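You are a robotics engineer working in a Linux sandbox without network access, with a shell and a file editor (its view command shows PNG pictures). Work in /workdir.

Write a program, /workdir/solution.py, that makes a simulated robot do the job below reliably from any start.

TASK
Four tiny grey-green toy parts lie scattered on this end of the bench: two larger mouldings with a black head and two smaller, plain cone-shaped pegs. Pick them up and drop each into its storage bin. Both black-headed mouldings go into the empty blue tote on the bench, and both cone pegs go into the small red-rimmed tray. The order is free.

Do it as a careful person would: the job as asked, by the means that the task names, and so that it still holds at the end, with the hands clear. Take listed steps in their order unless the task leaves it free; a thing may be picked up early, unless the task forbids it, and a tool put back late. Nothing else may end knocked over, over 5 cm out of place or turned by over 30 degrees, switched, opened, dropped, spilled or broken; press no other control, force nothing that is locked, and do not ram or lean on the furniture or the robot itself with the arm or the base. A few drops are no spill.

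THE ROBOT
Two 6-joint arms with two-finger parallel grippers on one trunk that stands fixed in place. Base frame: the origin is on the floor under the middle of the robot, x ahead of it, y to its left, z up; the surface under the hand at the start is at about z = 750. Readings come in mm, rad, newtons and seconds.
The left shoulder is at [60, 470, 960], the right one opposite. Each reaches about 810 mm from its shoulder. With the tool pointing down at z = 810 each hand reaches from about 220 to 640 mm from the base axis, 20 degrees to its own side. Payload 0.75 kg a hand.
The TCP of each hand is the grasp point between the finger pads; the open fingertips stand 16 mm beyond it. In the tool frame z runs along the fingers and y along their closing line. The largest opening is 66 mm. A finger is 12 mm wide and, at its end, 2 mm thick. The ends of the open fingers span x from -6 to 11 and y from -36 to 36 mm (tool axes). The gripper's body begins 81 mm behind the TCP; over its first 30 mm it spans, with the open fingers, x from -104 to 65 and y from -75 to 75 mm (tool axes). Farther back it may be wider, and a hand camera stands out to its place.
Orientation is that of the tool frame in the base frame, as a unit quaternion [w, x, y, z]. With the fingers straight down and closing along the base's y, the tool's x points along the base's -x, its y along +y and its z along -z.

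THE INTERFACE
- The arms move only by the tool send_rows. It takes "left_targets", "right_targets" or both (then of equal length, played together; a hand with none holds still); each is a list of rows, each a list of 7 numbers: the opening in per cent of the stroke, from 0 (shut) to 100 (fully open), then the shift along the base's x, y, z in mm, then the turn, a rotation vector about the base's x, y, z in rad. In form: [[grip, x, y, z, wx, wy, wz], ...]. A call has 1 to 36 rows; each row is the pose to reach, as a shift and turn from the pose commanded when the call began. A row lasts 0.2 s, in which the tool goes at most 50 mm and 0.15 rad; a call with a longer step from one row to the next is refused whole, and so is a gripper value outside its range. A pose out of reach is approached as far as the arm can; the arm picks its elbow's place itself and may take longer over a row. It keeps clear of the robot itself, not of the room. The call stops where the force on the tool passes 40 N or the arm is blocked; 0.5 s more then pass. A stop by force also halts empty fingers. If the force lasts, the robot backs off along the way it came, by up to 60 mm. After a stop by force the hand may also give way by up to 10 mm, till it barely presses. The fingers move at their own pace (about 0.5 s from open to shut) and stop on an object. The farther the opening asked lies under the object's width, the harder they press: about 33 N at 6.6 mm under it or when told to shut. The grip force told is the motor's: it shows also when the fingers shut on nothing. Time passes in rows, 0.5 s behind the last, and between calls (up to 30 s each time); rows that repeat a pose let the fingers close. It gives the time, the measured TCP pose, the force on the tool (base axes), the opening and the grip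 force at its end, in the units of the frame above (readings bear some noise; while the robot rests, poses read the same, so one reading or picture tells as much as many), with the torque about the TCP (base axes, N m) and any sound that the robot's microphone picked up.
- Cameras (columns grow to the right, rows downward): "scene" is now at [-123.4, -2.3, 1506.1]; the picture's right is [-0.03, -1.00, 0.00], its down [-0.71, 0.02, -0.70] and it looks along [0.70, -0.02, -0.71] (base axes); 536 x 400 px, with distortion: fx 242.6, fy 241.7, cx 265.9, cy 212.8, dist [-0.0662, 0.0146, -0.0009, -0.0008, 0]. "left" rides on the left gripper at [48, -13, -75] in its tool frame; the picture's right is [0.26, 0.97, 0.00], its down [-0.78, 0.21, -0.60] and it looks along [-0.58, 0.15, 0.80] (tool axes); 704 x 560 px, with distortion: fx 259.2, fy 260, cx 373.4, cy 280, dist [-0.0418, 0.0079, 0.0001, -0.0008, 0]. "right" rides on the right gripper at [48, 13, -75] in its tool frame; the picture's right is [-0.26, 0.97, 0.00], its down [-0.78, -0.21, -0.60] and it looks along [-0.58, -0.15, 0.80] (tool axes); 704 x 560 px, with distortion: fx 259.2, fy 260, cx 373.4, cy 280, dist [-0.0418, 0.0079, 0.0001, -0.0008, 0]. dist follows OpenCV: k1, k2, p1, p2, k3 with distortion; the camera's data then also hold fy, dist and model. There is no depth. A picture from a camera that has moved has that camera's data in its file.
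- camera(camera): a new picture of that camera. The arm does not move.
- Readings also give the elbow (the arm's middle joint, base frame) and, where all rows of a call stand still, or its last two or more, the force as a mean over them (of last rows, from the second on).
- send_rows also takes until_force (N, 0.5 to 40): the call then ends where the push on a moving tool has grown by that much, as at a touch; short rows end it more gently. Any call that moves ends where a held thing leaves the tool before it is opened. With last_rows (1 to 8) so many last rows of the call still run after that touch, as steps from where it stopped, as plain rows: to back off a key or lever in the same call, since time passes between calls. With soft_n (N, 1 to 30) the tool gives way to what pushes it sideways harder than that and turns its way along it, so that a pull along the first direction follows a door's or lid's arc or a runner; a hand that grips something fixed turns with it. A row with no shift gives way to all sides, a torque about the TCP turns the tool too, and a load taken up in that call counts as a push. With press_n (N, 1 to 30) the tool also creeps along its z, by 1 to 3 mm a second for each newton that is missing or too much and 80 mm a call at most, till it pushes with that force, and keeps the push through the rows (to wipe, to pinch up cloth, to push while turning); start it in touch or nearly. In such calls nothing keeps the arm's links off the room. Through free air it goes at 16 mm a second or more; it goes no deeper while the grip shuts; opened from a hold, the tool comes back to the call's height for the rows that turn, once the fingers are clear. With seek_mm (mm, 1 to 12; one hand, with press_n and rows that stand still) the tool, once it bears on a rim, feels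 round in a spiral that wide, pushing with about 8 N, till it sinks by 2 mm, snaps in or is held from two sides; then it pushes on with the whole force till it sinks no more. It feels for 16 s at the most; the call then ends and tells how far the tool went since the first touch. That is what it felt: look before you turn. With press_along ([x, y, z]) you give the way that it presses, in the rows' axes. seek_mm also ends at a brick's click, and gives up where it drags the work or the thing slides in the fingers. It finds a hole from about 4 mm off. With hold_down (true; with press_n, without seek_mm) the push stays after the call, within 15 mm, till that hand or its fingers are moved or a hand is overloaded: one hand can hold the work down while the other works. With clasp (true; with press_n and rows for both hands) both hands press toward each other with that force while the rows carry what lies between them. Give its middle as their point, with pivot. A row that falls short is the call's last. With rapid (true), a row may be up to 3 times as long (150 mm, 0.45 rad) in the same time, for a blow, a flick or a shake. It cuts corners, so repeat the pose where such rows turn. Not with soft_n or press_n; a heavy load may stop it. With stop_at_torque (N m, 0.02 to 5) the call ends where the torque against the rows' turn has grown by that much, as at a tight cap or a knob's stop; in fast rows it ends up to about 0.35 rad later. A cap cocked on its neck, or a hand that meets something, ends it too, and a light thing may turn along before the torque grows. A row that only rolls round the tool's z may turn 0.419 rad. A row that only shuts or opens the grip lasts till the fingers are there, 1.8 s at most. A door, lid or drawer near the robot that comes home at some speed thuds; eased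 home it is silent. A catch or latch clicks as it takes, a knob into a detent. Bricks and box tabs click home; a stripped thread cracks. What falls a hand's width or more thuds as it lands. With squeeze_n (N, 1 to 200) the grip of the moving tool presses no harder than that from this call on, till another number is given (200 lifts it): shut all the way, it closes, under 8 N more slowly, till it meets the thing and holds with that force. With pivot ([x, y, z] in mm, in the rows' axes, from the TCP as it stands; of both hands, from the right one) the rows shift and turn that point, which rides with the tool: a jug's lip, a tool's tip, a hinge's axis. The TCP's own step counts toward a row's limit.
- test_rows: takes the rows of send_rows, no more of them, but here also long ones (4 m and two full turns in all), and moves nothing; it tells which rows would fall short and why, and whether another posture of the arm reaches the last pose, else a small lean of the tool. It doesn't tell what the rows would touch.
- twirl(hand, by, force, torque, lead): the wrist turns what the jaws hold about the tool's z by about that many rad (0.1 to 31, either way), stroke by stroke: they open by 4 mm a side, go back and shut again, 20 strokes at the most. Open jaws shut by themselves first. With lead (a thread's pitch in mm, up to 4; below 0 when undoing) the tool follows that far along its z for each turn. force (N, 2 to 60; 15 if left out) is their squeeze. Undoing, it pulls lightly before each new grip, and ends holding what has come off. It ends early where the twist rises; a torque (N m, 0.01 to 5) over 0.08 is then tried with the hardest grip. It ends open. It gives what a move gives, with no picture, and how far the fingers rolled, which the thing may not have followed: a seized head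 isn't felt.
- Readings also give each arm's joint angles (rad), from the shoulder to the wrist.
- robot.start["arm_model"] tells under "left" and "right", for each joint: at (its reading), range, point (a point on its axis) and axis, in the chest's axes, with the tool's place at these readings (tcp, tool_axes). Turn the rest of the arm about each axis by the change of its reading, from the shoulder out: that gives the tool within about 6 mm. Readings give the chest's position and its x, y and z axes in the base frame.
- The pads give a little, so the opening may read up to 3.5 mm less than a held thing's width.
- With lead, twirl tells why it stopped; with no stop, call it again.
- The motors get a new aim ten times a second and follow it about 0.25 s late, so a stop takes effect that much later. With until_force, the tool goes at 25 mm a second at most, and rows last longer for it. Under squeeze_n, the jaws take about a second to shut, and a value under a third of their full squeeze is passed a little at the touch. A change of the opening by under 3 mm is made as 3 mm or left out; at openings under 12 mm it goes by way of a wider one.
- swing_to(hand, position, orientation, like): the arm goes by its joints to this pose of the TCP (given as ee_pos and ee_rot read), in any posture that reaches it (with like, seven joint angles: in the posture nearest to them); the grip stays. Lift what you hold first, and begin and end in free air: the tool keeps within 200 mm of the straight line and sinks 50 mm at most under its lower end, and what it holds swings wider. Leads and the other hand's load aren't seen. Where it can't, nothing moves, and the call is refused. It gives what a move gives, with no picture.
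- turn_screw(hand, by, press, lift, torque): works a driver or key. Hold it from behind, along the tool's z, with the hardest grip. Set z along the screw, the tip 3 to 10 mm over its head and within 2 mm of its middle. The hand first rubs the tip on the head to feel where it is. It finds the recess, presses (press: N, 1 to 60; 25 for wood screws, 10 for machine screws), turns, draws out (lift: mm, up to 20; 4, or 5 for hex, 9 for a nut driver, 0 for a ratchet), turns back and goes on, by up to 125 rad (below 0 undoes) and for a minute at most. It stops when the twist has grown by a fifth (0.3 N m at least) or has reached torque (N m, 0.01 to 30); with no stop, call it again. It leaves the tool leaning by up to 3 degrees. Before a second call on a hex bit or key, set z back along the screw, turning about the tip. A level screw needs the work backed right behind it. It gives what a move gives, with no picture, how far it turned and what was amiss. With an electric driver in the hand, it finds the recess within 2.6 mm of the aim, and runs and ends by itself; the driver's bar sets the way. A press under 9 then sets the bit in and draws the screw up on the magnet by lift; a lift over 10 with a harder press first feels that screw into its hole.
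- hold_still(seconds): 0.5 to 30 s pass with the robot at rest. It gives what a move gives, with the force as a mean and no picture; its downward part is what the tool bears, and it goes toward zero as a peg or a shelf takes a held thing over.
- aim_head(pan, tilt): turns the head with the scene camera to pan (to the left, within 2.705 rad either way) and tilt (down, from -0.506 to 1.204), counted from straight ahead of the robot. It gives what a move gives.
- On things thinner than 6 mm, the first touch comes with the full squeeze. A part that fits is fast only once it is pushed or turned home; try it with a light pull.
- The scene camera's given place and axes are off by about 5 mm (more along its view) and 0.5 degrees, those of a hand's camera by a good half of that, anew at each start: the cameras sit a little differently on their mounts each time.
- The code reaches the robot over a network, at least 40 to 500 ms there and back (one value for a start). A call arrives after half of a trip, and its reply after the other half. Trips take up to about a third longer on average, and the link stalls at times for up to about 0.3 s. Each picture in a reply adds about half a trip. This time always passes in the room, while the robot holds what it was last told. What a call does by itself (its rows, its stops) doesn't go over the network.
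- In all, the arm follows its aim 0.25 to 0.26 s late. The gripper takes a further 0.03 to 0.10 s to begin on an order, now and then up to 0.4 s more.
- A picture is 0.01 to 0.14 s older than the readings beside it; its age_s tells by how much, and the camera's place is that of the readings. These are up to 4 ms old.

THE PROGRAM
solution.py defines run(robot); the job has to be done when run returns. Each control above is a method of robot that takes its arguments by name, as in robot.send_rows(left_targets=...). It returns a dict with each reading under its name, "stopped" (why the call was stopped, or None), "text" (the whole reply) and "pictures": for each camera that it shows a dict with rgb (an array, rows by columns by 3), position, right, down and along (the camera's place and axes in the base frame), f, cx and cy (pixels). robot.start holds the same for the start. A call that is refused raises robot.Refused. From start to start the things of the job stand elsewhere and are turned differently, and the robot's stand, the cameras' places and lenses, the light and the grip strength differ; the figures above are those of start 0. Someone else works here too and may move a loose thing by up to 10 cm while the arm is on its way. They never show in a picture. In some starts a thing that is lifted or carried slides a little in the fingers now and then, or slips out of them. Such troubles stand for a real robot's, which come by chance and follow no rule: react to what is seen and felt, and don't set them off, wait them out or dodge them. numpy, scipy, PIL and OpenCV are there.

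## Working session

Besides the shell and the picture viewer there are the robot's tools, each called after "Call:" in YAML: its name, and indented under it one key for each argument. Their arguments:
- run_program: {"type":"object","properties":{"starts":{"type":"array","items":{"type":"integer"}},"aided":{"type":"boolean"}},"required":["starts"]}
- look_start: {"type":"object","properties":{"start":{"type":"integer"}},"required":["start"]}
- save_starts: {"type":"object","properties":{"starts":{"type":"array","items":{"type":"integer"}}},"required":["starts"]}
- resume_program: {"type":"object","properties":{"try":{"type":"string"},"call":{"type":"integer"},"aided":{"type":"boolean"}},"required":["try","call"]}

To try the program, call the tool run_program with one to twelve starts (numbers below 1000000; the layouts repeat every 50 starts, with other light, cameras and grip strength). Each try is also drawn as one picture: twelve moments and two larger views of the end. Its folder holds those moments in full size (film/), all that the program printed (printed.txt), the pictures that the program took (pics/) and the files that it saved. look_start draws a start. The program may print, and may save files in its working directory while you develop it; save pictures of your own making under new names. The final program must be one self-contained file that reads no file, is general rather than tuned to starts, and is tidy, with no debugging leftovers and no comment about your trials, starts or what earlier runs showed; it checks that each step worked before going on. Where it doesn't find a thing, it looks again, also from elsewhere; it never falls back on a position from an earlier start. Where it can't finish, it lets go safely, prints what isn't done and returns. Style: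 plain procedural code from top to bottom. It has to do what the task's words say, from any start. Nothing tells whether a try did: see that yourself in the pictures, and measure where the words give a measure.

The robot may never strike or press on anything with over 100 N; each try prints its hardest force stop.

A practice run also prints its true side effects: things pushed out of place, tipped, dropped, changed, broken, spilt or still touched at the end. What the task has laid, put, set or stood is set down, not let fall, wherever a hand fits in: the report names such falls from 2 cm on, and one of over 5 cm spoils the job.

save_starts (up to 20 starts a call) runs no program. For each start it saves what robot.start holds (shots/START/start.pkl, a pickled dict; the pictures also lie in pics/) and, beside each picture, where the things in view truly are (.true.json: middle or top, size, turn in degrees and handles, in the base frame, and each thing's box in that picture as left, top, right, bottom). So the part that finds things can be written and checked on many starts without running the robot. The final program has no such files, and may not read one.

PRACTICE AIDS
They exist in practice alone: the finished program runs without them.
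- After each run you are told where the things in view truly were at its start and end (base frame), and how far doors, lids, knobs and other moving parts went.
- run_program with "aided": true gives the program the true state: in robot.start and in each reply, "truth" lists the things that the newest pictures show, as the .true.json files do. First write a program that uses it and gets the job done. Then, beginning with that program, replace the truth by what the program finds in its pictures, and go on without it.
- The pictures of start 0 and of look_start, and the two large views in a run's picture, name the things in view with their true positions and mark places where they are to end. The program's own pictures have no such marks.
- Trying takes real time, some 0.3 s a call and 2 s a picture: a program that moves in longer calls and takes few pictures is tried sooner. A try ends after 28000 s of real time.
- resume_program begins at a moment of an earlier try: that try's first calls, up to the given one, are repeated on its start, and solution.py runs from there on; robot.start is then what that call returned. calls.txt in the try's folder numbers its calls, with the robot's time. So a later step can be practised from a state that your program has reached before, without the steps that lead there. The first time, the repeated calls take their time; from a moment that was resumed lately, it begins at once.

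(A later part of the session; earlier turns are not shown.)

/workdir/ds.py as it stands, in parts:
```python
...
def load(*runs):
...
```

Call:
run_program:
  starts: [154,156,157,161,163,166,167,169,170,172,173,176]
  aided: true

```text
start 154: the program ran to its end; ended at 954 s after 653 calls; force stops 0; side effects: none; picture: runs/033_start154/film.png
truly, at the start (base frame, mm): black-headed moulding middle [334.0, -71.0, 757.0], turned 146.0 degrees; empty blue tote middle [576.0, -79.0, 786.0], turned -90.0 degrees; black-headed moulding middle [445.0, -64.0, 757.0], turned -3.0 degrees; cone peg middle [373.0, 180.0, 755.0], turned -90.0 degrees; small red tray middle [551.0, 213.0, 763.0], turned -90.0 degrees; cone peg middle [358.0, 254.0, 755.0], turned -20.0 degrees; red stop button of the right fume booth middle [508.0, 548.0, 985.0], slid to -0.0 (shut 0.0, open 4.0)
truly, at the end (base frame, mm): empty blue tote middle [576.0, -79.0, 786.0], turned -90.0 degrees; black-headed moulding middle [623.0, -117.0, 758.0], turned -2.0 degrees; cone peg middle [544.0, 175.0, 758.0], turned -13.0 degrees; small red tray middle [551.0, 213.0, 763.0], turned -90.0 degrees; cone peg middle [557.0, 213.0, 762.0], turned 43.0 degrees; fan speed knob of the right fume booth middle [505.0, 548.0, 820.0], turned to 0.0 degrees (shut 0.0, open 120.0)
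truly, parts that move: red stop button of the right fume booth slides from 0 (shut) to 4 (open) mm: -0 at the start, -0 to -0 on the way, -0 at the end; green start button of the right fume booth slides from 0 (shut) to 4 (open) mm: -0 at the start, -0 to -0 on the way, -0 at the end; fan speed knob of the right fume booth turns from 0 (shut) to 120 (open) degrees: 0 at the start, 0 to 0 on the way, 0 at the end
Putting a peg away: stopped in row 4 (left hand): the held thing left the tool; the commanded pose is now the measured one
Putting a peg away: the fingers get no hold of it
Done: 2 of 2 mouldings seen in the tote.
Done: 2 of 2 pegs seen in the tray.

start 156: the program ran to its end; ended at 553 s after 305 calls; force stops 0; side effects: none; picture: runs/033_start156/film.png
truly, at the start (base frame, mm): black-headed moulding middle [405.0, -33.0, 757.0], turned -82.0 degrees; empty blue tote middle [576.0, -129.0, 786.0], turned -90.0 degrees; black-headed moulding middle [338.0, -157.0, 757.0], turned -42.0 degrees; cone peg middle [373.0, 130.0, 755.0], turned -90.0 degrees; small red tray middle [551.0, 163.0, 763.0], turned -90.0 degrees; cone peg middle [358.0, 204.0, 755.0], turned -20.0 degrees; red stop button of the right fume booth middle [508.0, 498.0, 985.0], slid to -0.0 (shut 0.0, open 4.0); green start button of the right fume booth middle [508.0, 504.0, 898.0], slid to -0.0 (shut 0.0, open 4.0); fan speed knob of the right fume booth middle [505.0, 498.0, 820.0], turned to 0.0 degrees (shut 0.0, open 120.0)
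truly, at the end (base frame, mm): black-headed moulding middle [612.0, -168.0, 759.0], turned -177.0 degrees; empty blue tote middle [576.0, -129.0, 786.0], turned -90.0 degrees; cone peg middle [510.0, 85.0, 759.0], turned -99.0 degrees; small red tray middle [551.0, 163.0, 763.0], turned -90.0 degrees; cone peg middle [559.0, 175.0, 757.0], turned -34.0 degrees; fan speed knob of the right fume booth middle [505.0, 498.0, 820.0], turned to 0.0 degrees (shut 0.0, open 120.0); steel paint mask with 4 windows middle [475.0, 660.0, 759.0], turned -90.0 degrees
truly, parts that move: red stop button of the right fume booth slides from 0 (shut) to 4 (open) mm: -0 at the start, -0 to -0 on the way, -0 at the end; green start button of the right fume booth slides from 0 (shut) to 4 (open) mm: -0 at the start, -0 to -0 on the way, -0 at the end; fan speed knob of the right fume booth turns from 0 (shut) to 120 (open) degrees: 0 at the start, 0 to 0 on the way, 0 at the end
Putting a peg away: stopped in row 5 (left hand): the held thing left the tool; the commanded pose is now the measured one
Done: 2 of 2 mouldings seen in the tote.
Done: 2 of 2 pegs seen in the tray.

start 157: the program ran to its end; ended at 407 s after 269 calls; force stops 0; side effects: none; picture: runs/033_start157/film.png
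truly, at the start (base frame, mm): black-headed moulding middle [442.0, -90.0, 757.0], turned 97.0 degrees; empty blue tote middle [576.0, -129.0, 786.0], turned -90.0 degrees; black-headed moulding middle [386.0, -120.0, 757.0], turned -134.0 degrees; cone peg middle [373.0, 130.0, 755.0], turned -90.0 degrees; small red tray middle [551.0, 163.0, 763.0], turned -90.0 degrees; cone peg middle [358.0, 204.0, 755.0], turned -20.0 degrees
truly, at the end (base frame, mm): black-headed moulding middle [622.0, -160.0, 758.0], turned 68.0 degrees; empty blue tote middle [576.0, -129.0, 786.0], turned -90.0 degrees; black-headed moulding middle [574.0, -202.0, 759.0], turned 177.0 degrees; cone peg middle [573.0, 134.0, 757.0], turned -40.0 degrees; small red tray middle [551.0, 162.0, 763.0], turned -90.0 degrees; cone peg middle [549.0, 166.0, 758.0], turned -15.0 degrees; fan speed knob of the right fume booth middle [505.0, 498.0, 820.0], turned to 0.0 degrees (shut 0.0, open 120.0); steel paint mask with 4 windows middle [475.0, 660.0, 759.0], turned -90.0 degrees
truly, parts that move: red stop button of the right fume booth slides from 0 (shut) to 4 (open) mm: -0 at the start, -0 to -0 on the way, -0 at the end; green start button of the right fume booth slides from 0 (shut) to 4 (open) mm: -0 at the start, -0 to -0 on the way, -0 at the end; fan speed knob of the right fume booth turns from 0 (shut) to 120 (open) degrees: 0 at the start, 0 to 0 on the way, 0 at the end
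Done: 2 of 2 mouldings seen in the tote.
Done: 2 of 2 pegs seen in the tray.

start 161: the program ran to its end; ended at 570 s after 351 calls; force stops 0; side effects: none; picture: runs/033_start161/film.png
truly, at the start (base frame, mm): black-headed moulding middle [403.0, 98.0, 757.0], turned -7.0 degrees; empty blue tote middle [526.0, -79.0, 786.0], turned -90.0 degrees; black-headed moulding middle [310.0, -60.0, 757.0], turned -88.0 degrees; cone peg middle [323.0, 180.0, 755.0], turned -90.0 degrees; small red tray middle [501.0, 213.0, 763.0], turned -90.0 degrees; cone peg middle [308.0, 254.0, 755.0], turned -20.0 degrees; red stop button of the right fume booth middle [458.0, 548.0, 985.0], slid to -0.0 (shut 0.0, open 4.0); green start button of the right fume booth middle [458.0, 554.0, 898.0], slid to -0.0 (shut 0.0, open 4.0); fan speed knob of the right fume booth middle [455.0, 548.0, 820.0], turned to 0.0 degrees (shut 0.0, open 120.0)
truly, at the end (base frame, mm): empty blue tote middle [526.0, -79.0, 786.0], turned -90.0 degrees; small red tray middle [501.0, 213.0, 763.0], turned -90.0 degrees; cone peg middle [496.0, 215.0, 758.0], turned -14.0 degrees; green start button of the right fume booth middle [458.0, 554.0, 898.0], slid to -0.0 (shut 0.0, open 4.0); fan speed knob of the right fume booth middle [455.0, 548.0, 820.0], turned to 0.0 degrees (shut 0.0, open 120.0)
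truly, parts that move: red stop button of the right fume booth slides from 0 (shut) to 4 (open) mm: -0 at the start, -0 to -0 on the way, -0 at the end; green start button of the right fume booth slides from 0 (shut) to 4 (open) mm: -0 at the start, -0 to -0 on the way, -0 at the end; fan speed knob of the right fume booth turns from 0 (shut) to 120 (open) degrees: 0 at the start, 0 to 0 on the way, 0 at the end
Putting a moulding away: it is not in the fingers
Not done: 1 of 2 mouldings seen in the tote.
Done: 2 of 2 pegs seen in the tray.

start 163: the program ran to its end; ended at 439 s after 303 calls; force stops 0; side effects: none; picture: runs/033_start163/film.png
truly, at the start (base frame, mm): black-headed moulding middle [402.0, 85.0, 757.0], turned 34.0 degrees; empty blue tote middle [576.0, -79.0, 786.0], turned -90.0 degrees; black-headed moulding middle [427.0, -112.0, 757.0], turned -122.0 degrees; cone peg middle [373.0, 180.0, 755.0], turned -90.0 degrees; small red tray middle [551.0, 212.0, 763.0], turned -90.0 degrees; cone peg middle [358.0, 254.0, 755.0], turned -20.0 degrees; red stop button of the right fume booth middle [508.0, 548.0, 985.0], slid to -0.0 (shut 0.0, open 4.0); green start button of the right fume booth middle [508.0, 554.0, 898.0], slid to -0.0 (shut 0.0, open 4.0); fan speed knob of the right fume booth middle [505.0, 548.0, 820.0], turned to 0.0 degrees (shut 0.0, open 120.0)
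truly, at the end (base frame, mm): empty blue tote middle [576.0, -79.0, 786.0], turned -90.0 degrees; black-headed moulding middle [620.0, -113.0, 758.0], turned -106.0 degrees; cone peg middle [558.0, 178.0, 757.0], turned -2.0 degrees; small red tray middle [551.0, 212.0, 763.0], turned -90.0 degrees; cone peg middle [553.0, 214.0, 758.0], turned -7.0 degrees; fan speed knob of the right fume booth middle [505.0, 548.0, 820.0], turned to 0.0 degrees (shut 0.0, open 120.0)
truly, parts that move: red stop button of the right fume booth slides from 0 (shut) to 4 (open) mm: -0 at the start, -0 to -0 on the way, -0 at the end; green start button of the right fume booth slides from 0 (shut) to 4 (open) mm: -0 at the start, -0 to -0 on the way, -0 at the end; fan speed knob of the right fume booth turns from 0 (shut) to 120 (open) degrees: 0 at the start, 0 to 0 on the way, 0 at the end
Done: 2 of 2 mouldings seen in the tote.
Done: 2 of 2 pegs seen in the tray.

start 166: the program ran to its end; ended at 348 s after 266 calls; force stops 0; side effects: none; picture: runs/033_start166/film.png
truly, at the start (base frame, mm): black-headed moulding middle [402.0, 84.0, 757.0], turned 43.0 degrees; empty blue tote middle [576.0, -79.0, 786.0], turned -90.0 degrees; black-headed moulding middle [354.0, -66.0, 757.0], turned 45.0 degrees; cone peg middle [373.0, 180.0, 755.0], turned -90.0 degrees; small red tray middle [551.0, 212.0, 763.0], turned -90.0 degrees; cone peg middle [358.0, 254.0, 755.0], turned -20.0 degrees; red stop button of the right fume booth middle [508.0, 548.0, 985.0], slid to -0.0 (shut 0.0, open 4.0); green start button of the right fume booth middle [508.0, 554.0, 898.0], slid to -0.0 (shut 0.0, open 4.0); fan speed knob of the right fume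 booth middle [505.0, 548.0, 820.0], turned to 0.0 degrees (shut 0.0, open 120.0)
truly, at the end (base frame, mm): empty blue tote middle [576.0, -79.0, 786.0], turned -90.0 degrees; black-headed moulding middle [621.0, -112.0, 758.0], turned 21.0 degrees; cone peg middle [584.0, 231.0, 757.0], turned 165.0 degrees; small red tray middle [551.0, 212.0, 763.0], turned -90.0 degrees; cone peg middle [562.0, 241.0, 757.0], turned -22.0 degrees; green start button of the right fume booth middle [508.0, 554.0, 898.0], slid to -0.0 (shut 0.0, open 4.0); fan speed knob of the right fume booth middle [505.0, 548.0, 820.0], turned to 0.0 degrees (shut 0.0, open 120.0)
truly, parts that move: red stop button of the right fume booth slides from 0 (shut) to 4 (open) mm: -0 at the start, -0 to -0 on the way, -0 at the end; green start button of the right fume booth slides from 0 (shut) to 4 (open) mm: -0 at the start, -0 to -0 on the way, -0 at the end; fan speed knob of the right fume booth turns from 0 (shut) to 120 (open) degrees: 0 at the start, 0 to 0 on the way, 0 at the end
Done: 2 of 2 mouldings seen in the tote.
Done: 2 of 2 pegs seen in the tray.

start 167: the program ran to its end; ended at 351 s after 268 calls; force stops 0; side effects: none; picture: runs/033_start167/film.png
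truly, at the start (base frame, mm): black-headed moulding middle [323.0, 93.0, 757.0], turned 58.0 degrees; empty blue tote middle [526.0, -29.0, 786.0], turned -90.0 degrees; black-headed moulding middle [379.0, -1.0, 757.0], turned -9.0 degrees; cone peg middle [323.0, 230.0, 755.0], turned -90.0 degrees; small red tray middle [501.0, 262.0, 763.0], turned -90.0 degrees; cone peg middle [308.0, 304.0, 755.0], turned -20.0 degrees; red stop button of the right fume booth middle [458.0, 598.0, 985.0], slid to -0.0 (shut 0.0, open 4.0); green start button of the right fume booth middle [458.0, 604.0, 898.0], slid to -0.0 (shut 0.0, open 4.0); fan speed knob of the right fume booth middle [455.0, 598.0, 820.0], turned to 0.0 degrees (shut 0.0, open 120.0)
truly, at the end (base frame, mm): empty blue tote middle [526.0, -29.0, 786.0], turned -90.0 degrees; cone peg middle [501.0, 238.0, 758.0], turned -8.0 degrees; small red tray middle [501.0, 262.0, 763.0], turned -90.0 degrees; cone peg middle [495.0, 267.0, 758.0], turned -8.0 degrees; green start button of the right fume booth middle [458.0, 604.0, 898.0], slid to -0.0 (shut 0.0, open 4.0); fan speed knob of the right fume booth middle [455.0, 598.0, 820.0], turned to 0.0 degrees (shut 0.0, open 120.0)
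truly, parts that move: red stop button of the right fume booth slides from 0 (shut) to 4 (open) mm: -0 at the start, -0 to -0 on the way, -0 at the end; green start button of the right fume booth slides from 0 (shut) to 4 (open) mm: -0 at the start, -0 to -0 on the way, -0 at the end; fan speed knob of the right fume booth turns from 0 (shut) to 120 (open) degrees: 0 at the start, 0 to 0 on the way, 0 at the end
Done: 2 of 2 mouldings seen in the tote.
Done: 2 of 2 pegs seen in the tray.

start 169: the program ran to its end; ended at 430 s after 291 calls; force stops 0; side effects: none; picture: runs/033_start169/film.png
truly, at the start (base frame, mm): black-headed moulding middle [252.0, 116.0, 757.0], turned 71.0 degrees; empty blue tote middle [476.0, -29.0, 786.0], turned -90.0 degrees; black-headed moulding middle [340.0, -70.0, 757.0], turned -94.0 degrees; cone peg middle [273.0, 230.0, 755.0], turned -90.0 degrees; small red tray middle [451.0, 262.0, 763.0], turned -90.0 degrees; cone peg middle [258.0, 304.0, 755.0], turned -20.0 degrees; red stop button of the right fume booth middle [408.0, 598.0, 985.0], slid to -0.0 (shut 0.0, open 4.0); green start button of the right fume booth middle [408.0, 604.0, 898.0], slid to -0.0 (shut 0.0, open 4.0); fan speed knob of the right fume booth middle [405.0, 598.0, 820.0], turned to 0.0 degrees (shut 0.0, open 120.0)
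truly, at the end (base frame, mm): black-headed moulding middle [455.0, 41.0, 760.0], turned 86.0 degrees; empty blue tote middle [476.0, -29.0, 786.0], turned -90.0 degrees; cone peg middle [458.0, 250.0, 757.0], turned 14.0 degrees; small red tray middle [451.0, 262.0, 763.0], turned -90.0 degrees; cone peg middle [444.0, 287.0, 758.0], turned -8.0 degrees; green start button of the right fume booth middle [408.0, 604.0, 898.0], slid to -0.0 (shut 0.0, open 4.0); fan speed knob of the right fume booth middle [405.0, 598.0, 820.0], turned to 0.0 degrees (shut 0.0, open 120.0)
truly, parts that move: red stop button of the right fume booth slides from 0 (shut) to 4 (open) mm: -0 at the start, -0 to -0 on the way, -0 at the end; green start button of the right fume booth slides from 0 (shut) to 4 (open) mm: -0 at the start, -0 to -0 on the way, -0 at the end; fan speed knob of the right fume booth turns from 0 (shut) to 120 (open) degrees: 0 at the start, 0 to 0 on the way, 0 at the end
Putting a peg away: it is no longer where it was
Done: 2 of 2 mouldings seen in the tote.
Done: 2 of 2 pegs seen in the tray.

start 170: the program ran to its end; ended at 346 s after 262 calls; force stops 0; side effects: none; picture: runs/033_start170/film.png
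truly, at the start (base frame, mm): black-headed moulding middle [347.0, -126.0, 757.0], turned 95.0 degrees; empty blue tote middle [476.0, -79.0, 786.0], turned -90.0 degrees; black-headed moulding middle [296.0, 16.0, 757.0], turned 113.0 degrees; cone peg middle [273.0, 180.0, 755.0], turned -90.0 degrees; small red tray middle [451.0, 212.0, 763.0], turned -90.0 degrees; cone peg middle [258.0, 254.0, 755.0], turned -20.0 degrees; red stop button of the right fume booth middle [408.0, 548.0, 985.0], slid to -0.0 (shut 0.0, open 4.0); green start button of the right fume booth middle [408.0, 554.0, 898.0], slid to -0.0 (shut 0.0, open 4.0); fan speed knob of the right fume booth middle [405.0, 548.0, 820.0], turned to 0.0 degrees (shut 0.0, open 120.0)
truly, at the end (base frame, mm): empty blue tote middle [476.0, -79.0, 786.0], turned -90.0 degrees; black-headed moulding middle [478.0, -99.0, 759.0], turned -96.0 degrees; cone peg middle [458.0, 194.0, 757.0], turned -12.0 degrees; small red tray middle [451.0, 212.0, 763.0], turned -90.0 degrees; cone peg middle [452.0, 241.0, 758.0], turned -17.0 degrees; red stop button of the right fume booth middle [408.0, 548.0, 985.0], slid to -0.0 (shut 0.0, open 4.0); green start button of the right fume booth middle [408.0, 554.0, 898.0], slid to -0.0 (shut 0.0, open 4.0); fan speed knob of the right fume booth middle [405.0, 548.0, 820.0], turned to 0.0 degrees (shut 0.0, open 120.0); steel paint mask with 4 windows middle [375.0, 710.0, 759.0], turned -90.0 degrees
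truly, parts that move: red stop button of the right fume booth slides from 0 (shut) to 4 (open) mm: -0 at the start, -0 to -0 on the way, -0 at the end; green start button of the right fume booth slides from 0 (shut) to 4 (open) mm: -0 at the start, -0 to -0 on the way, -0 at the end; fan speed knob of the right fume booth turns from 0 (shut) to 120 (open) degrees: 0 at the start, 0 to 0 on the way, 0 at the end
Done: 2 of 2 mouldings seen in the tote.
Done: 2 of 2 pegs seen in the tray.

start 172: the program ran to its end; ended at 491 s after 317 calls; force stops 0; side effects: none; picture: runs/033_start172/film.png
truly, at the start (base frame, mm): black-headed moulding middle [343.0, 135.0, 757.0], turned -127.0 degrees; empty blue tote middle [476.0, -29.0, 786.0], turned -90.0 degrees; black-headed moulding middle [335.0, 14.0, 757.0], turned -174.0 degrees; cone peg middle [273.0, 230.0, 755.0], turned -90.0 degrees; small red tray middle [451.0, 262.0, 763.0], turned -90.0 degrees; cone peg middle [258.0, 304.0, 755.0], turned -20.0 degrees; red stop button of the right fume booth middle [408.0, 598.0, 985.0], slid to -0.0 (shut 0.0, open 4.0); green start button of the right fume booth middle [408.0, 604.0, 898.0], slid to -0.0 (shut 0.0, open 4.0); fan speed knob of the right fume booth middle [405.0, 598.0, 820.0], turned to 0.0 degrees (shut 0.0, open 120.0)
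truly, at the end (base frame, mm): black-headed moulding middle [453.0, 51.0, 760.0], turned 165.0 degrees; empty blue tote middle [476.0, -29.0, 786.0], turned -90.0 degrees; cone peg middle [450.0, 290.0, 758.0], turned 169.0 degrees; small red tray middle [451.0, 262.0, 763.0], turned -90.0 degrees; cone peg middle [444.0, 253.0, 758.0], turned -14.0 degrees; red stop button of the right fume booth middle [408.0, 598.0, 985.0], slid to -0.0 (shut 0.0, open 4.0); green start button of the right fume booth middle [408.0, 604.0, 898.0], slid to -0.0 (shut 0.0, open 4.0); fan speed knob of the right fume booth middle [405.0, 598.0, 820.0], turned to 0.0 degrees (shut 0.0, open 120.0)
truly, parts that move: red stop button of the right fume booth slides from 0 (shut) to 4 (open) mm: -0 at the start, -0 to -0 on the way, -0 at the end; green start button of the right fume booth slides from 0 (shut) to 4 (open) mm: -0 at the start, -0 to -0 on the way, -0 at the end; fan speed knob of the right fume booth turns from 0 (shut) to 120 (open) degrees: 0 at the start, 0 to 0 on the way, 0 at the end
Putting a peg away: stopped in row 4 (left hand): the held thing left the tool; the commanded pose is now the measured one
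Done: 2 of 2 mouldings seen in the tote.
Done: 2 of 2 pegs seen in the tray.

start 173: the program ran to its end; ended at 414 s after 261 calls; force stops 0; side effects: none; picture: runs/033_start173/film.png
truly, at the start (base frame, mm): black-headed moulding middle [439.0, -86.0, 757.0], turned -55.0 degrees; empty blue tote middle [576.0, -29.0, 786.0], turned -90.0 degrees; black-headed moulding middle [321.0, -13.0, 757.0], turned 85.0 degrees; cone peg middle [373.0, 230.0, 755.0], turned -90.0 degrees; small red tray middle [551.0, 262.0, 763.0], turned -90.0 degrees; cone peg middle [358.0, 304.0, 755.0], turned -20.0 degrees
truly, at the end (base frame, mm): black-headed moulding middle [614.0, -68.0, 759.0], turned -21.0 degrees; empty blue tote middle [576.0, -29.0, 786.0], turned -90.0 degrees; cone peg middle [552.0, 239.0, 758.0], turned -4.0 degrees; small red tray middle [551.0, 262.0, 763.0], turned -90.0 degrees; cone peg middle [542.0, 287.0, 758.0], turned -8.0 degrees; green start button of the right fume booth middle [508.0, 604.0, 898.0], slid to -0.0 (shut 0.0, open 4.0)
truly, parts that move: red stop button of the right fume booth slides from 0 (shut) to 4 (open) mm: -0 at the start, -0 to -0 on the way, -0 at the end; green start button of the right fume booth slides from 0 (shut) to 4 (open) mm: -0 at the start, -0 to -0 on the way, -0 at the end; fan speed knob of the right fume booth turns from 0 (shut) to 120 (open) degrees: 0 at the start, 0 to 0 on the way, 0 at the end
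Done: 2 of 2 mouldings seen in the tote.
Done: 2 of 2 pegs seen in the tray.

start 176: the program ran to its end; ended at 421 s after 276 calls; force stops 0; side effects: none; picture: runs/033_start176/film.png
truly, at the start (base frame, mm): black-headed moulding middle [413.0, -69.0, 757.0], turned 119.0 degrees; empty blue tote middle [576.0, -79.0, 786.0], turned -90.0 degrees; black-headed moulding middle [327.0, -77.0, 757.0], turned 118.0 degrees; cone peg middle [373.0, 180.0, 755.0], turned -90.0 degrees; small red tray middle [551.0, 212.0, 763.0], turned -90.0 degrees; cone peg middle [358.0, 254.0, 755.0], turned -20.0 degrees; red stop button of the right fume booth middle [508.0, 548.0, 985.0], slid to -0.0 (shut 0.0, open 4.0)
truly, at the end (base frame, mm): black-headed moulding middle [618.0, -116.0, 759.0], turned 97.0 degrees; empty blue tote middle [576.0, -79.0, 786.0], turned -90.0 degrees; cone peg middle [560.0, 169.0, 757.0], turned -9.0 degrees; small red tray middle [551.0, 212.0, 763.0], turned -90.0 degrees; cone peg middle [545.0, 229.0, 758.0], turned 5.0 degrees
truly, parts that move: red stop button of the right fume booth slides from 0 (shut) to 4 (open) mm: -0 at the start, -0 to -0 on the way, -0 at the end; green start button of the right fume booth slides from 0 (shut) to 4 (open) mm: -0 at the start, -0 to -0 on the way, -0 at the end; fan speed knob of the right fume booth turns from 0 (shut) to 120 (open) degrees: 0 at the start, 0 to 0 on the way, 0 at the end
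Done: 2 of 2 mouldings seen in the tote.
Done: 2 of 2 pegs seen in the tray.
```

```bash
cd /workdir; python3 brief.py runs/033_start{161,154,156,169,172} | cut -c1-900; cat > tt.py <<'E'
import pickle,sys,numpy as np
from scipy.spatial.transform import Rotation
np.set_printoptions(precision=1,suppress=True,linewidth=220)
L=pickle.load(open(sys.argv[1]+'/log.pkl','rb')); kind=sys.argv[4]
for j in range(int(sys.argv[2]),int(sys.argv[3])):
    n,k,r=L[j]
    if n!='send_rows': print(j,n,k.get('camera','')); continue
    a='left' if 'left_targets' in k else 'right'
    p=np.array(r[a+'_ee_pos']); w,x,y,z=r[a+'_ee_rot']; A=Rotation.from_quat([x,y,z,w]).as_matrix(); p=p+A@[3.5,0,15.5]
    ps=[t for t in r.get('truth',[]) if kind in t['name']]
    print(j,a[0],len(k[a+'_targets']),'o%.1f'%(k[a+'_targets'][-1][0]*0.66),p,'w',r[a+'_grip_width'],'f',r[a+'_finger_force'],r[a+'_contact_force'],[(t['centre'],t['tilt'],t['yaw']) for t in ps],'STOP' if r['stopped'] else '')
E
grep -n -E "FETCH|shut|end |!!" runs/033_start161/trace.txt
```

```text
== runs/033_start161
PART22 p(330,189)-0.10 p(313,263)-0.10 m(315,-59)0.09 m(407,99)0.10
26 p L | (313,263) y-12 l-1 bT(0.99) 1.1,0.3 z755.5 shut 12.9/13.3 r12.9 END rel z763 w12.9
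82 p L | (331,189) y-96 l1 | (331,189) y-96 l1 bT(0.98) 1.4,-0.4 z755.3 shut 12.9/13.3 r12.9 END rel z762 w12.9
144 m R | (412,98) y20 l36 bT(0.96) -0.3,-1.7 z756.7 shut 12.0/13.6 r12.0 END !!Putting a moulding away: it is not in the fingers
190 m R | (318,-60) y92 l-0 bT(0.96) -1.0,-0.6 z753.0 shut 12.6/12.4 r12.6 END rel z764 w12.6
PART261 p(496,194)-0.15* p(500,230)-0.15* m(581,-86)0.16*
PART304 p(501,230)-0.17* p(497,195)-0.16* m(576,-88)0.17*
PART349 p(501,230)-0.16* p(497,195)-0.16* m(575,-89)0.16* !!Not done: 1 of 2 mouldings seen in the tote.
== runs/033_start154
PART22 p(379,188)-0.08 p(362,261)-0.08 m(341,-69)0.09 m(454,-60)0.11
26 p L | (363,262) y-10 l-1 bT(0.98) -0.0,0.6 z755.2 shut 13.0/13.3 r13.0 END rel z764 w13.0
81 p L | (379,188) y-98 l1 bT(0.99) 0.3,1.1 z755.5 shut 13.2/13.3 r13.2 END !!Putting a peg away: stopped in row 4 (left hand): the held thing left 
133 m R | (457,-62) y-2 l22 bT(0.93) -1.3,-0.1 z759.1 shut 12.8/12.4 r12.8 END rel z768 w12.8
183 m R | (342,-68) y-30 l-0 bT(0.99) 1.0,1.4 z756.2 shut 12.6/12.4 r12.6 END rel z787 w12.6
PART250 p(563,226)-0.24* p(484,329)-0.08 m(563,-142)0.14* m(629,-113)0.14*
254 p L | (486,326) y-53 l27 | (486,326) y-57 l27 bT(0.94) 1.1,0.9 z756.7 shut 12.0/13.1 r12.0 | (487,328) y-44 l18 | (486,327) y-61 l28 | (487,327) y-59 l28 bT(0.96) -1.0,0.8 z756.9 shut 11.1/13.3 r10.9 | (487,328) y-44 l19 | (487,327) y-59 l28 | (487,327) y-57 l28 bT(0.95) -0.2,0.3 z756.8 shut 11.3/13.3 r11.3 | (489,329) y-27 l17 | (488,327) y-64 l34 | (489,329) y-44 l18 bT(0.95) 0.3,1.1 z757.7 shut 11.1/13.3 r10.9 | (487,328) y-61 l28 | (488,327) y-53 l27 bT(0.94) -0.1,1.6 z757.0 shut 10.9/13.0 r10.9 | (489,329) y-29 l17 | (488,327) y-62 l34 | (488,328) y-48 l19 bT(0.94) 1.2,0.5 z757.8 shut 13.2/13.3 r11.8 !!Putting a peg away: the fingers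 get no hold of it
PART569 p(563,227)-0.23* p(488,331)-0.08 m(561,-142)0.13* m(627,-114)0.14*
573 p L | (488,329) y-72 l21 bT(0.97) 1.5,-1.5 z756.7 shut 13.0/13.3 r13.0 END rel z763 w13.0
PART651 p(563,227)-0.23* p(551,189)-0.16* m(562,-143)0.13* m(627,-114)0.13*
== runs/033_start156
PART21 p(358,207)-0.10 p(373,132)-0.09 m(338,-157)0.09 m(404,-33)0.10
25 p L | (357,207) y-12 l-1 bT(0.98) -0.2,0.0 z757.9 shut 13.3/13.3 r13.3 END rel z766 w13.3
82 p L | (374,133) y-98 l1 bT(0.98) 0.1,0.2 z757.7 shut 11.8/13.3 r11.8 | (372,128) y4 l-1 | (370,129) y2 l-1 bT(0.98) 0.4,1.5 z757.5 shut 12.9/13.3 r12.9 END !!Putting a peg away: stopped in row 5 (left hand): the held thing left 
178 m R | (404,-30) y94 l8 bT(0.95) 0.7,0.3 z752.7 shut 12.5/12.5 r12.5 END END rel z762 w12.5
230 m R | (336,-157) y-42 l-0 bT(0.98) -0.3,0.7 z752.9 shut 12.5/12.4 r12.5 END rel z779 w12.5
PART303 p(554,180)-0.17* p(506,89)-0.17* m(610,-164)0.12* m(545,-192)0.17*
== runs/033_start169
PART23 p(254,236)-0.18 p(256,307)-0.10 p(272,233)-0.10 m(237,124)0.07 m(335,-59)0.09
27 p L | (256,307) y-10 l-1 bT(0.99) 2.8,0.8 z755.5 shut 13.0/13.3 r13.0 END rel z762 w13.0
77 p L !!Putting a peg away: it is no longer where it was
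87 p L | (272,236) y-84 l-21 | (274,232) y-102 l1 | (273,232) y-102 l1 bT(0.98) 0.9,-1.3 z755.6 shut 13.0/13.3 r13.0 END rel z763 w13.0
157 m L | (252,119) y-102 l8 | (253,117) y-102 l8 bT(0.98) -0.6,-0.4 z754.7 shut 12.6/12.6 r12.6 END rel z782 w12.6
212 m R | (336,-59) y4 l15 bT(0.97) 1.6,-1.4 z757.2 shut 18.7/16.5 e18.7 e16.6 r16.6 END END rel z769 w16.8
PART289 p(455,255)-0.17* p(442,293)-0.17* m(439,55)0.17* m(442,-95)0.17*
== runs/033_start172
PART21 p(254,309)-0.11 p(271,235)-0.10 m(341,10)0.08 m(345,130)0.09
25 p L | (254,309) y-10 l-1 bT(0.98) 0.5,-0.1 z757.5 shut 12.9/13.3 r12.9 END rel z764 w12.9
75 p L | (272,236) y-80 l-1 bT(0.99) -1.6,1.9 z757.9 shut 12.9/13.3 !!Putting a peg away: stopped in row 4 (left hand): the held thing left 
116 m L | (344,140) y-36 l15 bT(0.96) 1.0,-0.5 z758.1 shut 17.0/16.4 r17.0 END rel z779 w16.6
163 m R | (343,10) y8 l15 bT(0.92) 0.8,-0.8 z754.9 shut 12.6/12.4 r12.6 END rel z769 w12.6
PART234 p(440,261)-0.17* p(270,234)-0.11 m(457,-98)0.12* m(455,49)0.13*
238 p L | (271,234) y24 l-1 bT(0.98) -0.6,-0.2 z756.8 shut 12.9/13.3 r12.9 END rel z764 w12.9
PART315 p(446,298)-0.17* p(440,261)-0.16* m(458,-97)0.12* m(456,50)0.13*
34: 26    arm left grip 0.0 end 3.8
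35: 26 FETCH peg [312.8 262.7] left
64: 59 shut 12.9 want 13.3 0.45 twist 6
67: 64 end [503.4 226.  756. ] [-11.6   0.    0. ] cost 3.8 room 20
74: 82    arm left grip 0.3 end 4.9
75: 82 FETCH peg [330.2 189.2] left
113:119 shut 12.9 want 13.3 -0.31 twist 8
116:124 end [500.6 183.6 756. ] [7.3 0.  0. ] cost 4.8 room 20
124:142    arm left grip 1.1 end 22.0
125:144    arm right grip 9.1 end 8.2
126:144 FETCH moulding [407.  99.] right
152:174 shut 12.0 want 13.6 1.89 twist 62
154:177 end [580.1 -87.3 756. ] [  3.9 -32.   -0. ] cost 7.4 room 17
155:182 !! Putting a moulding away: it is not in the fingers
156:188    arm left grip 1.5 end 22.1
157:190    arm right grip 0.4 end 7.4
158:190 FETCH moulding [314.7 -59.3] right
181:217 shut 12.6 want 12.4 1.26 twist 88
184:222 end [577.5 -87.1 756. ] [  4.1 -32.    0. ] cost 7.2 room 17
305:351 !! Not done: 1 of 2 mouldings seen in the tote.
306:351 !! Done: 2 of 2 pegs seen in the tray.
```

```bash
cd /workdir; python3 tt.py runs/033_start161 168 186 mould; sed -n 126,156p runs/033_start161/trace.txt; python3 - <<'E'
import pickle,numpy as np
L=pickle.load(open('runs/033_start161/log.pkl','rb'))
last=None
for j,(n,k,r) in enumerate(L):
    if j<180: continue
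    t=[(t['centre'],t['tilt']) for t in r.get('truth',[]) if 'mould' in t['name']]
    if n=='camera' and t!=last: print(j,k,t); last=t
E
```

```text
168 r 3 o28.0 [411.7  93.2 753.7] w 27.2 f 1.0 [-7.5, -18.6, 6.0] [([403.0, 98.0, 757.0], 0, -7.0)] 
169 r 3 o28.0 [411.7  93.1 753.7] w 27.2 f 0.5 [2.3, 7.1, 4.0] [([403.0, 98.0, 757.0], 0, -7.0)] 
170 r 3 o28.0 [411.7  93.1 753.7] w 27.2 f 0.2 [-3.7, -10.1, 4.3] [([403.0, 98.0, 757.0], 0, -7.0)] 
171 r 3 o28.0 [411.7  93.  753.7] w 26.9 f 0.1 [-2.3, -7.7, 2.7] [([403.0, 98.0, 757.0], 0, -7.0)] 
172 r 3 o28.0 [411.5  93.  753.7] w 26.9 f 0.0 [-1.9, -6.1, 0.6] [([403.0, 98.0, 757.0], 0, -7.0)] 
173 camera right
174 r 3 o11.8 [410.8  92.3 753.9] w 12.0 f 1.7 [-2.5, -7.8, 1.6] [([403.0, 98.0, 757.0], 0, -7.0)] 
175 r 6 o11.8 [398.5  83.4 753.9] w 12.0 f 1.2 [13.1, 27.8, -9.2] [([390.0, 90.0, 757.0], 1, -7.0)] 
176 test_rows 
177 test_rows 
178 r 13 o11.8 [331.6  70.1 860.2] w 12.0 f 1.0 [9.5, 25.1, -5.8] [([323.0, 76.0, 863.0], 1, -7.0)] 
179 r 3 o11.8 [327.3  60.5 859. ] w 12.0 f 1.5 [6.8, 26.3, -4.2] [([319.0, 66.0, 862.0], 1, -7.0)] 
180 r 14 o11.8 [579.  -93.4 885.6] w 12.0 f 0.9 [-21.4, -19.5, -1.5] [([573.0, -89.0, 888.0], 4, -23.0)] 
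181 r 4 o11.8 [576.  -95.3 858.6] w 12.0 f 0.8 [-16.1, -14.4, 1.7] [([570.0, -90.0, 861.0], 6, -23.0)] 
182 r 3 o28.0 [576.  -95.1 858.4] w 28.0 f 0.0 [6.4, 5.9, 1.7] [([574.0, -90.0, 758.0], 1, -30.0)] 
183 r 4 o28.0 [561.5 -94.9 864.1] w 28.0 f 0.1 [22.0, 19.5, -3.3] [([574.0, -90.0, 758.0], 1, -30.0)] 
184 r 3 o28.0 [557.4 -96.8 886.6] w 28.0 f 0.0 [21.1, 20.8, -1.3] [([574.0, -90.0, 758.0], 1, -30.0)] 
185 r 18 o66.0 [ 282.4 -338.3  995.9] w 66.1 f 0.1 [11.7, 7.6, 3.2] [([574.0, -90.0, 758.0], 1, -30.0)] 
144 FETCH moulding [407.  99.] right
149    bin tote [540.5 -75.5  -2.1] from [538.  -67.7   0.5] wrong 0.09 n 3271
149    bin tote [533.8 -73.7   1. ] from [538.  -67.7   0.5] wrong 0.00 n 3646
149    bin tray [505.9 221.4   0.7] from [507.2 226.4   1. ] wrong 0.00 n 227
149    bin tray [496.3 215.6  -0.2] from [507.2 226.4   1. ] wrong 0.07 n 339
149    blob [408.   96.8] d 205 m 0.98 350 p 0.84 180 s 0.82 38 
150 grip [411.9  98.2 753. ] [ 20. -36.   0.] cost 11.2 room 18
152    blob [408.5  96.7] d 160 m 0.99 352 p 0.83 180 s 0.80 36 
152 joints right [ 0.  -0.1 -0.2  0.3 -1.5  0.6] 9 0.32
154    blob [409.3  97.2] d 123 m 0.98 354 p 0.85 180 s 0.82 30 
154 joints right [ 0.  -0.  -0.2  0.2 -1.5  0.6] 10 0.31
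156    blob [408.5  96.8] d 105 m 0.98 354 p 0.85 180 s 0.82 28 
156 joints right [ 0.  -0.  -0.2  0.2 -1.5  0.6] 11 0.3
157    step [ -0.3  -0.  769.5] 4.77
158    step [ -0.3  -0.1 767.5] 5.28
159    step [  1.3   0.5 764.8] 5.44
160    step [  1.6   0.1 763.4] 5.51
161    step [  1.3   0.2 763.1] 4.74
162    step [  0.7  -0.2 760.7] 4.97
163    step [  0.6  -0.1 758.1] 2.68
164    step [ -0.5   0.5 757.7] 4.15
165    step [ -0.3   0.6 757.5] 4.76
166    step [ -0.9   1.5 756.7] 9.18
172    touch [ -1.    1.4 756.7] 0.81
173    blob [408.7  96.8] d 94 m 0.96 352 p 0.84 180 s 0.84 24 
173 between True -0.3 -1.7 z 756.7
174 shut 12.0 want 13.6 1.89 twist 62
175 risen 12.0 756.5495492477513
177 end [580.1 -87.3 756. ] [  3.9 -32.   -0. ] cost 7.4 room 17
182 !! Putting a moulding away: it is not in the fingers
188    arm left grip 1.5 end 22.1
194 {'camera': 'right'} [([574.0, -90.0, 758.0], 1), ([310.0, -60.0, 757.0], 0)]
200 {'camera': 'right'} [([310.0, -60.0, 757.0], 0)]
227 {'camera': 'right'} [([574.0, -90.0, 758.0], 1), ([574.0, -87.0, 873.0], 33)]
228 {'camera': 'scene'} [([574.0, -90.0, 758.0], 1), ([574.0, -87.0, 872.0], 33)]
235 {'camera': 'right'} [([574.0, -90.0, 758.0], 1), ([574.0, -87.0, 764.0], 15)]
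```

```bash
cd /workdir; python3 - <<'E'
import pickle,numpy as np,cv2,glob
from scipy.spatial.transform import Rotation
L=pickle.load(open('runs/033_start161/log.pkl','rb'))
ims=[]
for j,(n,k,r) in enumerate(L):
    if j>230 and n=='camera' and k['camera']=='right':
        p=r['pictures']['right']; A=np.array([p['right'],p['down'],p['along']]); loc=A@(np.array([576,-88,758])-p['position'])
        px=(loc[:2]/loc[2]*p['f']+[p['cx'],p['cy']]).astype(int)
        if loc[2]>0 and np.linalg.norm(loc)<300 and 40<px[0]<660 and 40<px[1]<330:
            ims.append(cv2.resize(cv2.imdecode(p['rgb'],1)[px[1]-40:px[1]+40,px[0]-40:px[0]+40,::-1],None,fx=4,fy=4,interpolation=cv2.INTER_CUBIC)); print(j)
cv2.imwrite('v.png',np.hstack(ims[:5]))
held=[];empty=[]
for run in glob.glob('runs/03[123]_*'):
    L=pickle.load(open(run+'/log.pkl','rb'))
    for n,k,r in L:
        if n!='send_rows' or k.get('squeeze_n')!=2: continue
        a='left' if 'left_targets' in k else 'right'
        p=np.array(r[a+'_ee_pos']); w,x,y,z=r[a+'_ee_rot']; A=Rotation.from_quat([x,y,z,w]).as_matrix(); p=p+A@[3.5,0,15.5]
        if p[2]<762: continue
        ps=[t for t in r.get('truth',[]) if ('peg' in t['name'] or 'mould' in t['name']) and np.linalg.norm(t['centre']-p)<22 and t['centre'][2]>(757 if 'peg' in t['name'] else 759) and t['centre'][2]>p[2]-8]
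        (held if ps else empty).append((r[a+'_finger_force'],r[a+'_grip_width']-k[a+'_targets'][-1][0]*0.66,run[5:],p[2]))
for nm,v in (('held',held),('empty',empty)):
    f=np.array([x[0] for x in v]); d=np.array([x[1] for x in v]); print(nm,len(v),np.percentile(f,[0,1,5,50,95,99,100]).round(2),np.percentile(d,[0,1,5,50,95,99,100]).round(2))
print([(x[0],round(x[1],1),x[2],round(x[3])) for x in sorted(held)[:14]]); print([(x[0],round(x[1],1),x[2],round(x[3])) for x in sorted(empty)[-12:]])
E
```

```text
235
held 1092 [ 0.1  1.1  1.6  3.2  4.4 22.1 33.1] [-0.52 -0.23  1.4   1.8   2.2   2.36  2.4 ]
empty 35 [0.   0.   0.   0.1  0.56 1.03 1.2 ] [-0.6  -0.6  -0.53  0.2   0.74  1.38  1.7 ]
[(0.1, np.float64(0.7), '031_start65', 765), (0.2, np.float64(0.7), '031_start65', 765), (0.8, np.float64(0.2), '033_start161', 859), (0.8, np.float64(1.9), '032_start53', 765), (0.9, np.float64(0.2), '033_start161', 886), (0.9, np.float64(2.1), '032_start74', 859), (0.9, np.float64(2.1), '032_start74', 884), (1.0, np.float64(0.2), '033_start161', 860), (1.0, np.float64(2.2), '033_start154', 786), (1.1, np.float64(1.8), '032_start77', 818), (1.1, np.float64(1.9), '031_start60', 865), (1.1, np.float64(1.9), '032_start51', 856), (1.1, np.float64(1.9), '032_start51', 876), (1.2, np.float64(1.8), '032_start77', 766)]
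[(0.1, np.float64(0.5), '031_start51', 830), (0.1, np.float64(0.5), '031_start100', 822), (0.1, np.float64(0.5), '031_start51', 786), (0.1, np.float64(0.6), '032_start75', 830), (0.2, np.float64(-0.3), '032_start64', 766), (0.2, np.float64(-0.0), '032_start77', 827), (0.2, np.float64(0.2), '031_start51', 836), (0.2, np.float64(0.3), '033_start172', 764), (0.2, np.float64(0.7), '033_start156', 830), (0.5, np.float64(-0.4), '033_start154', 762), (0.7, np.float64(-0.4), '033_start154', 764), (1.2, np.float64(1.7), '033_start154', 764)]
```

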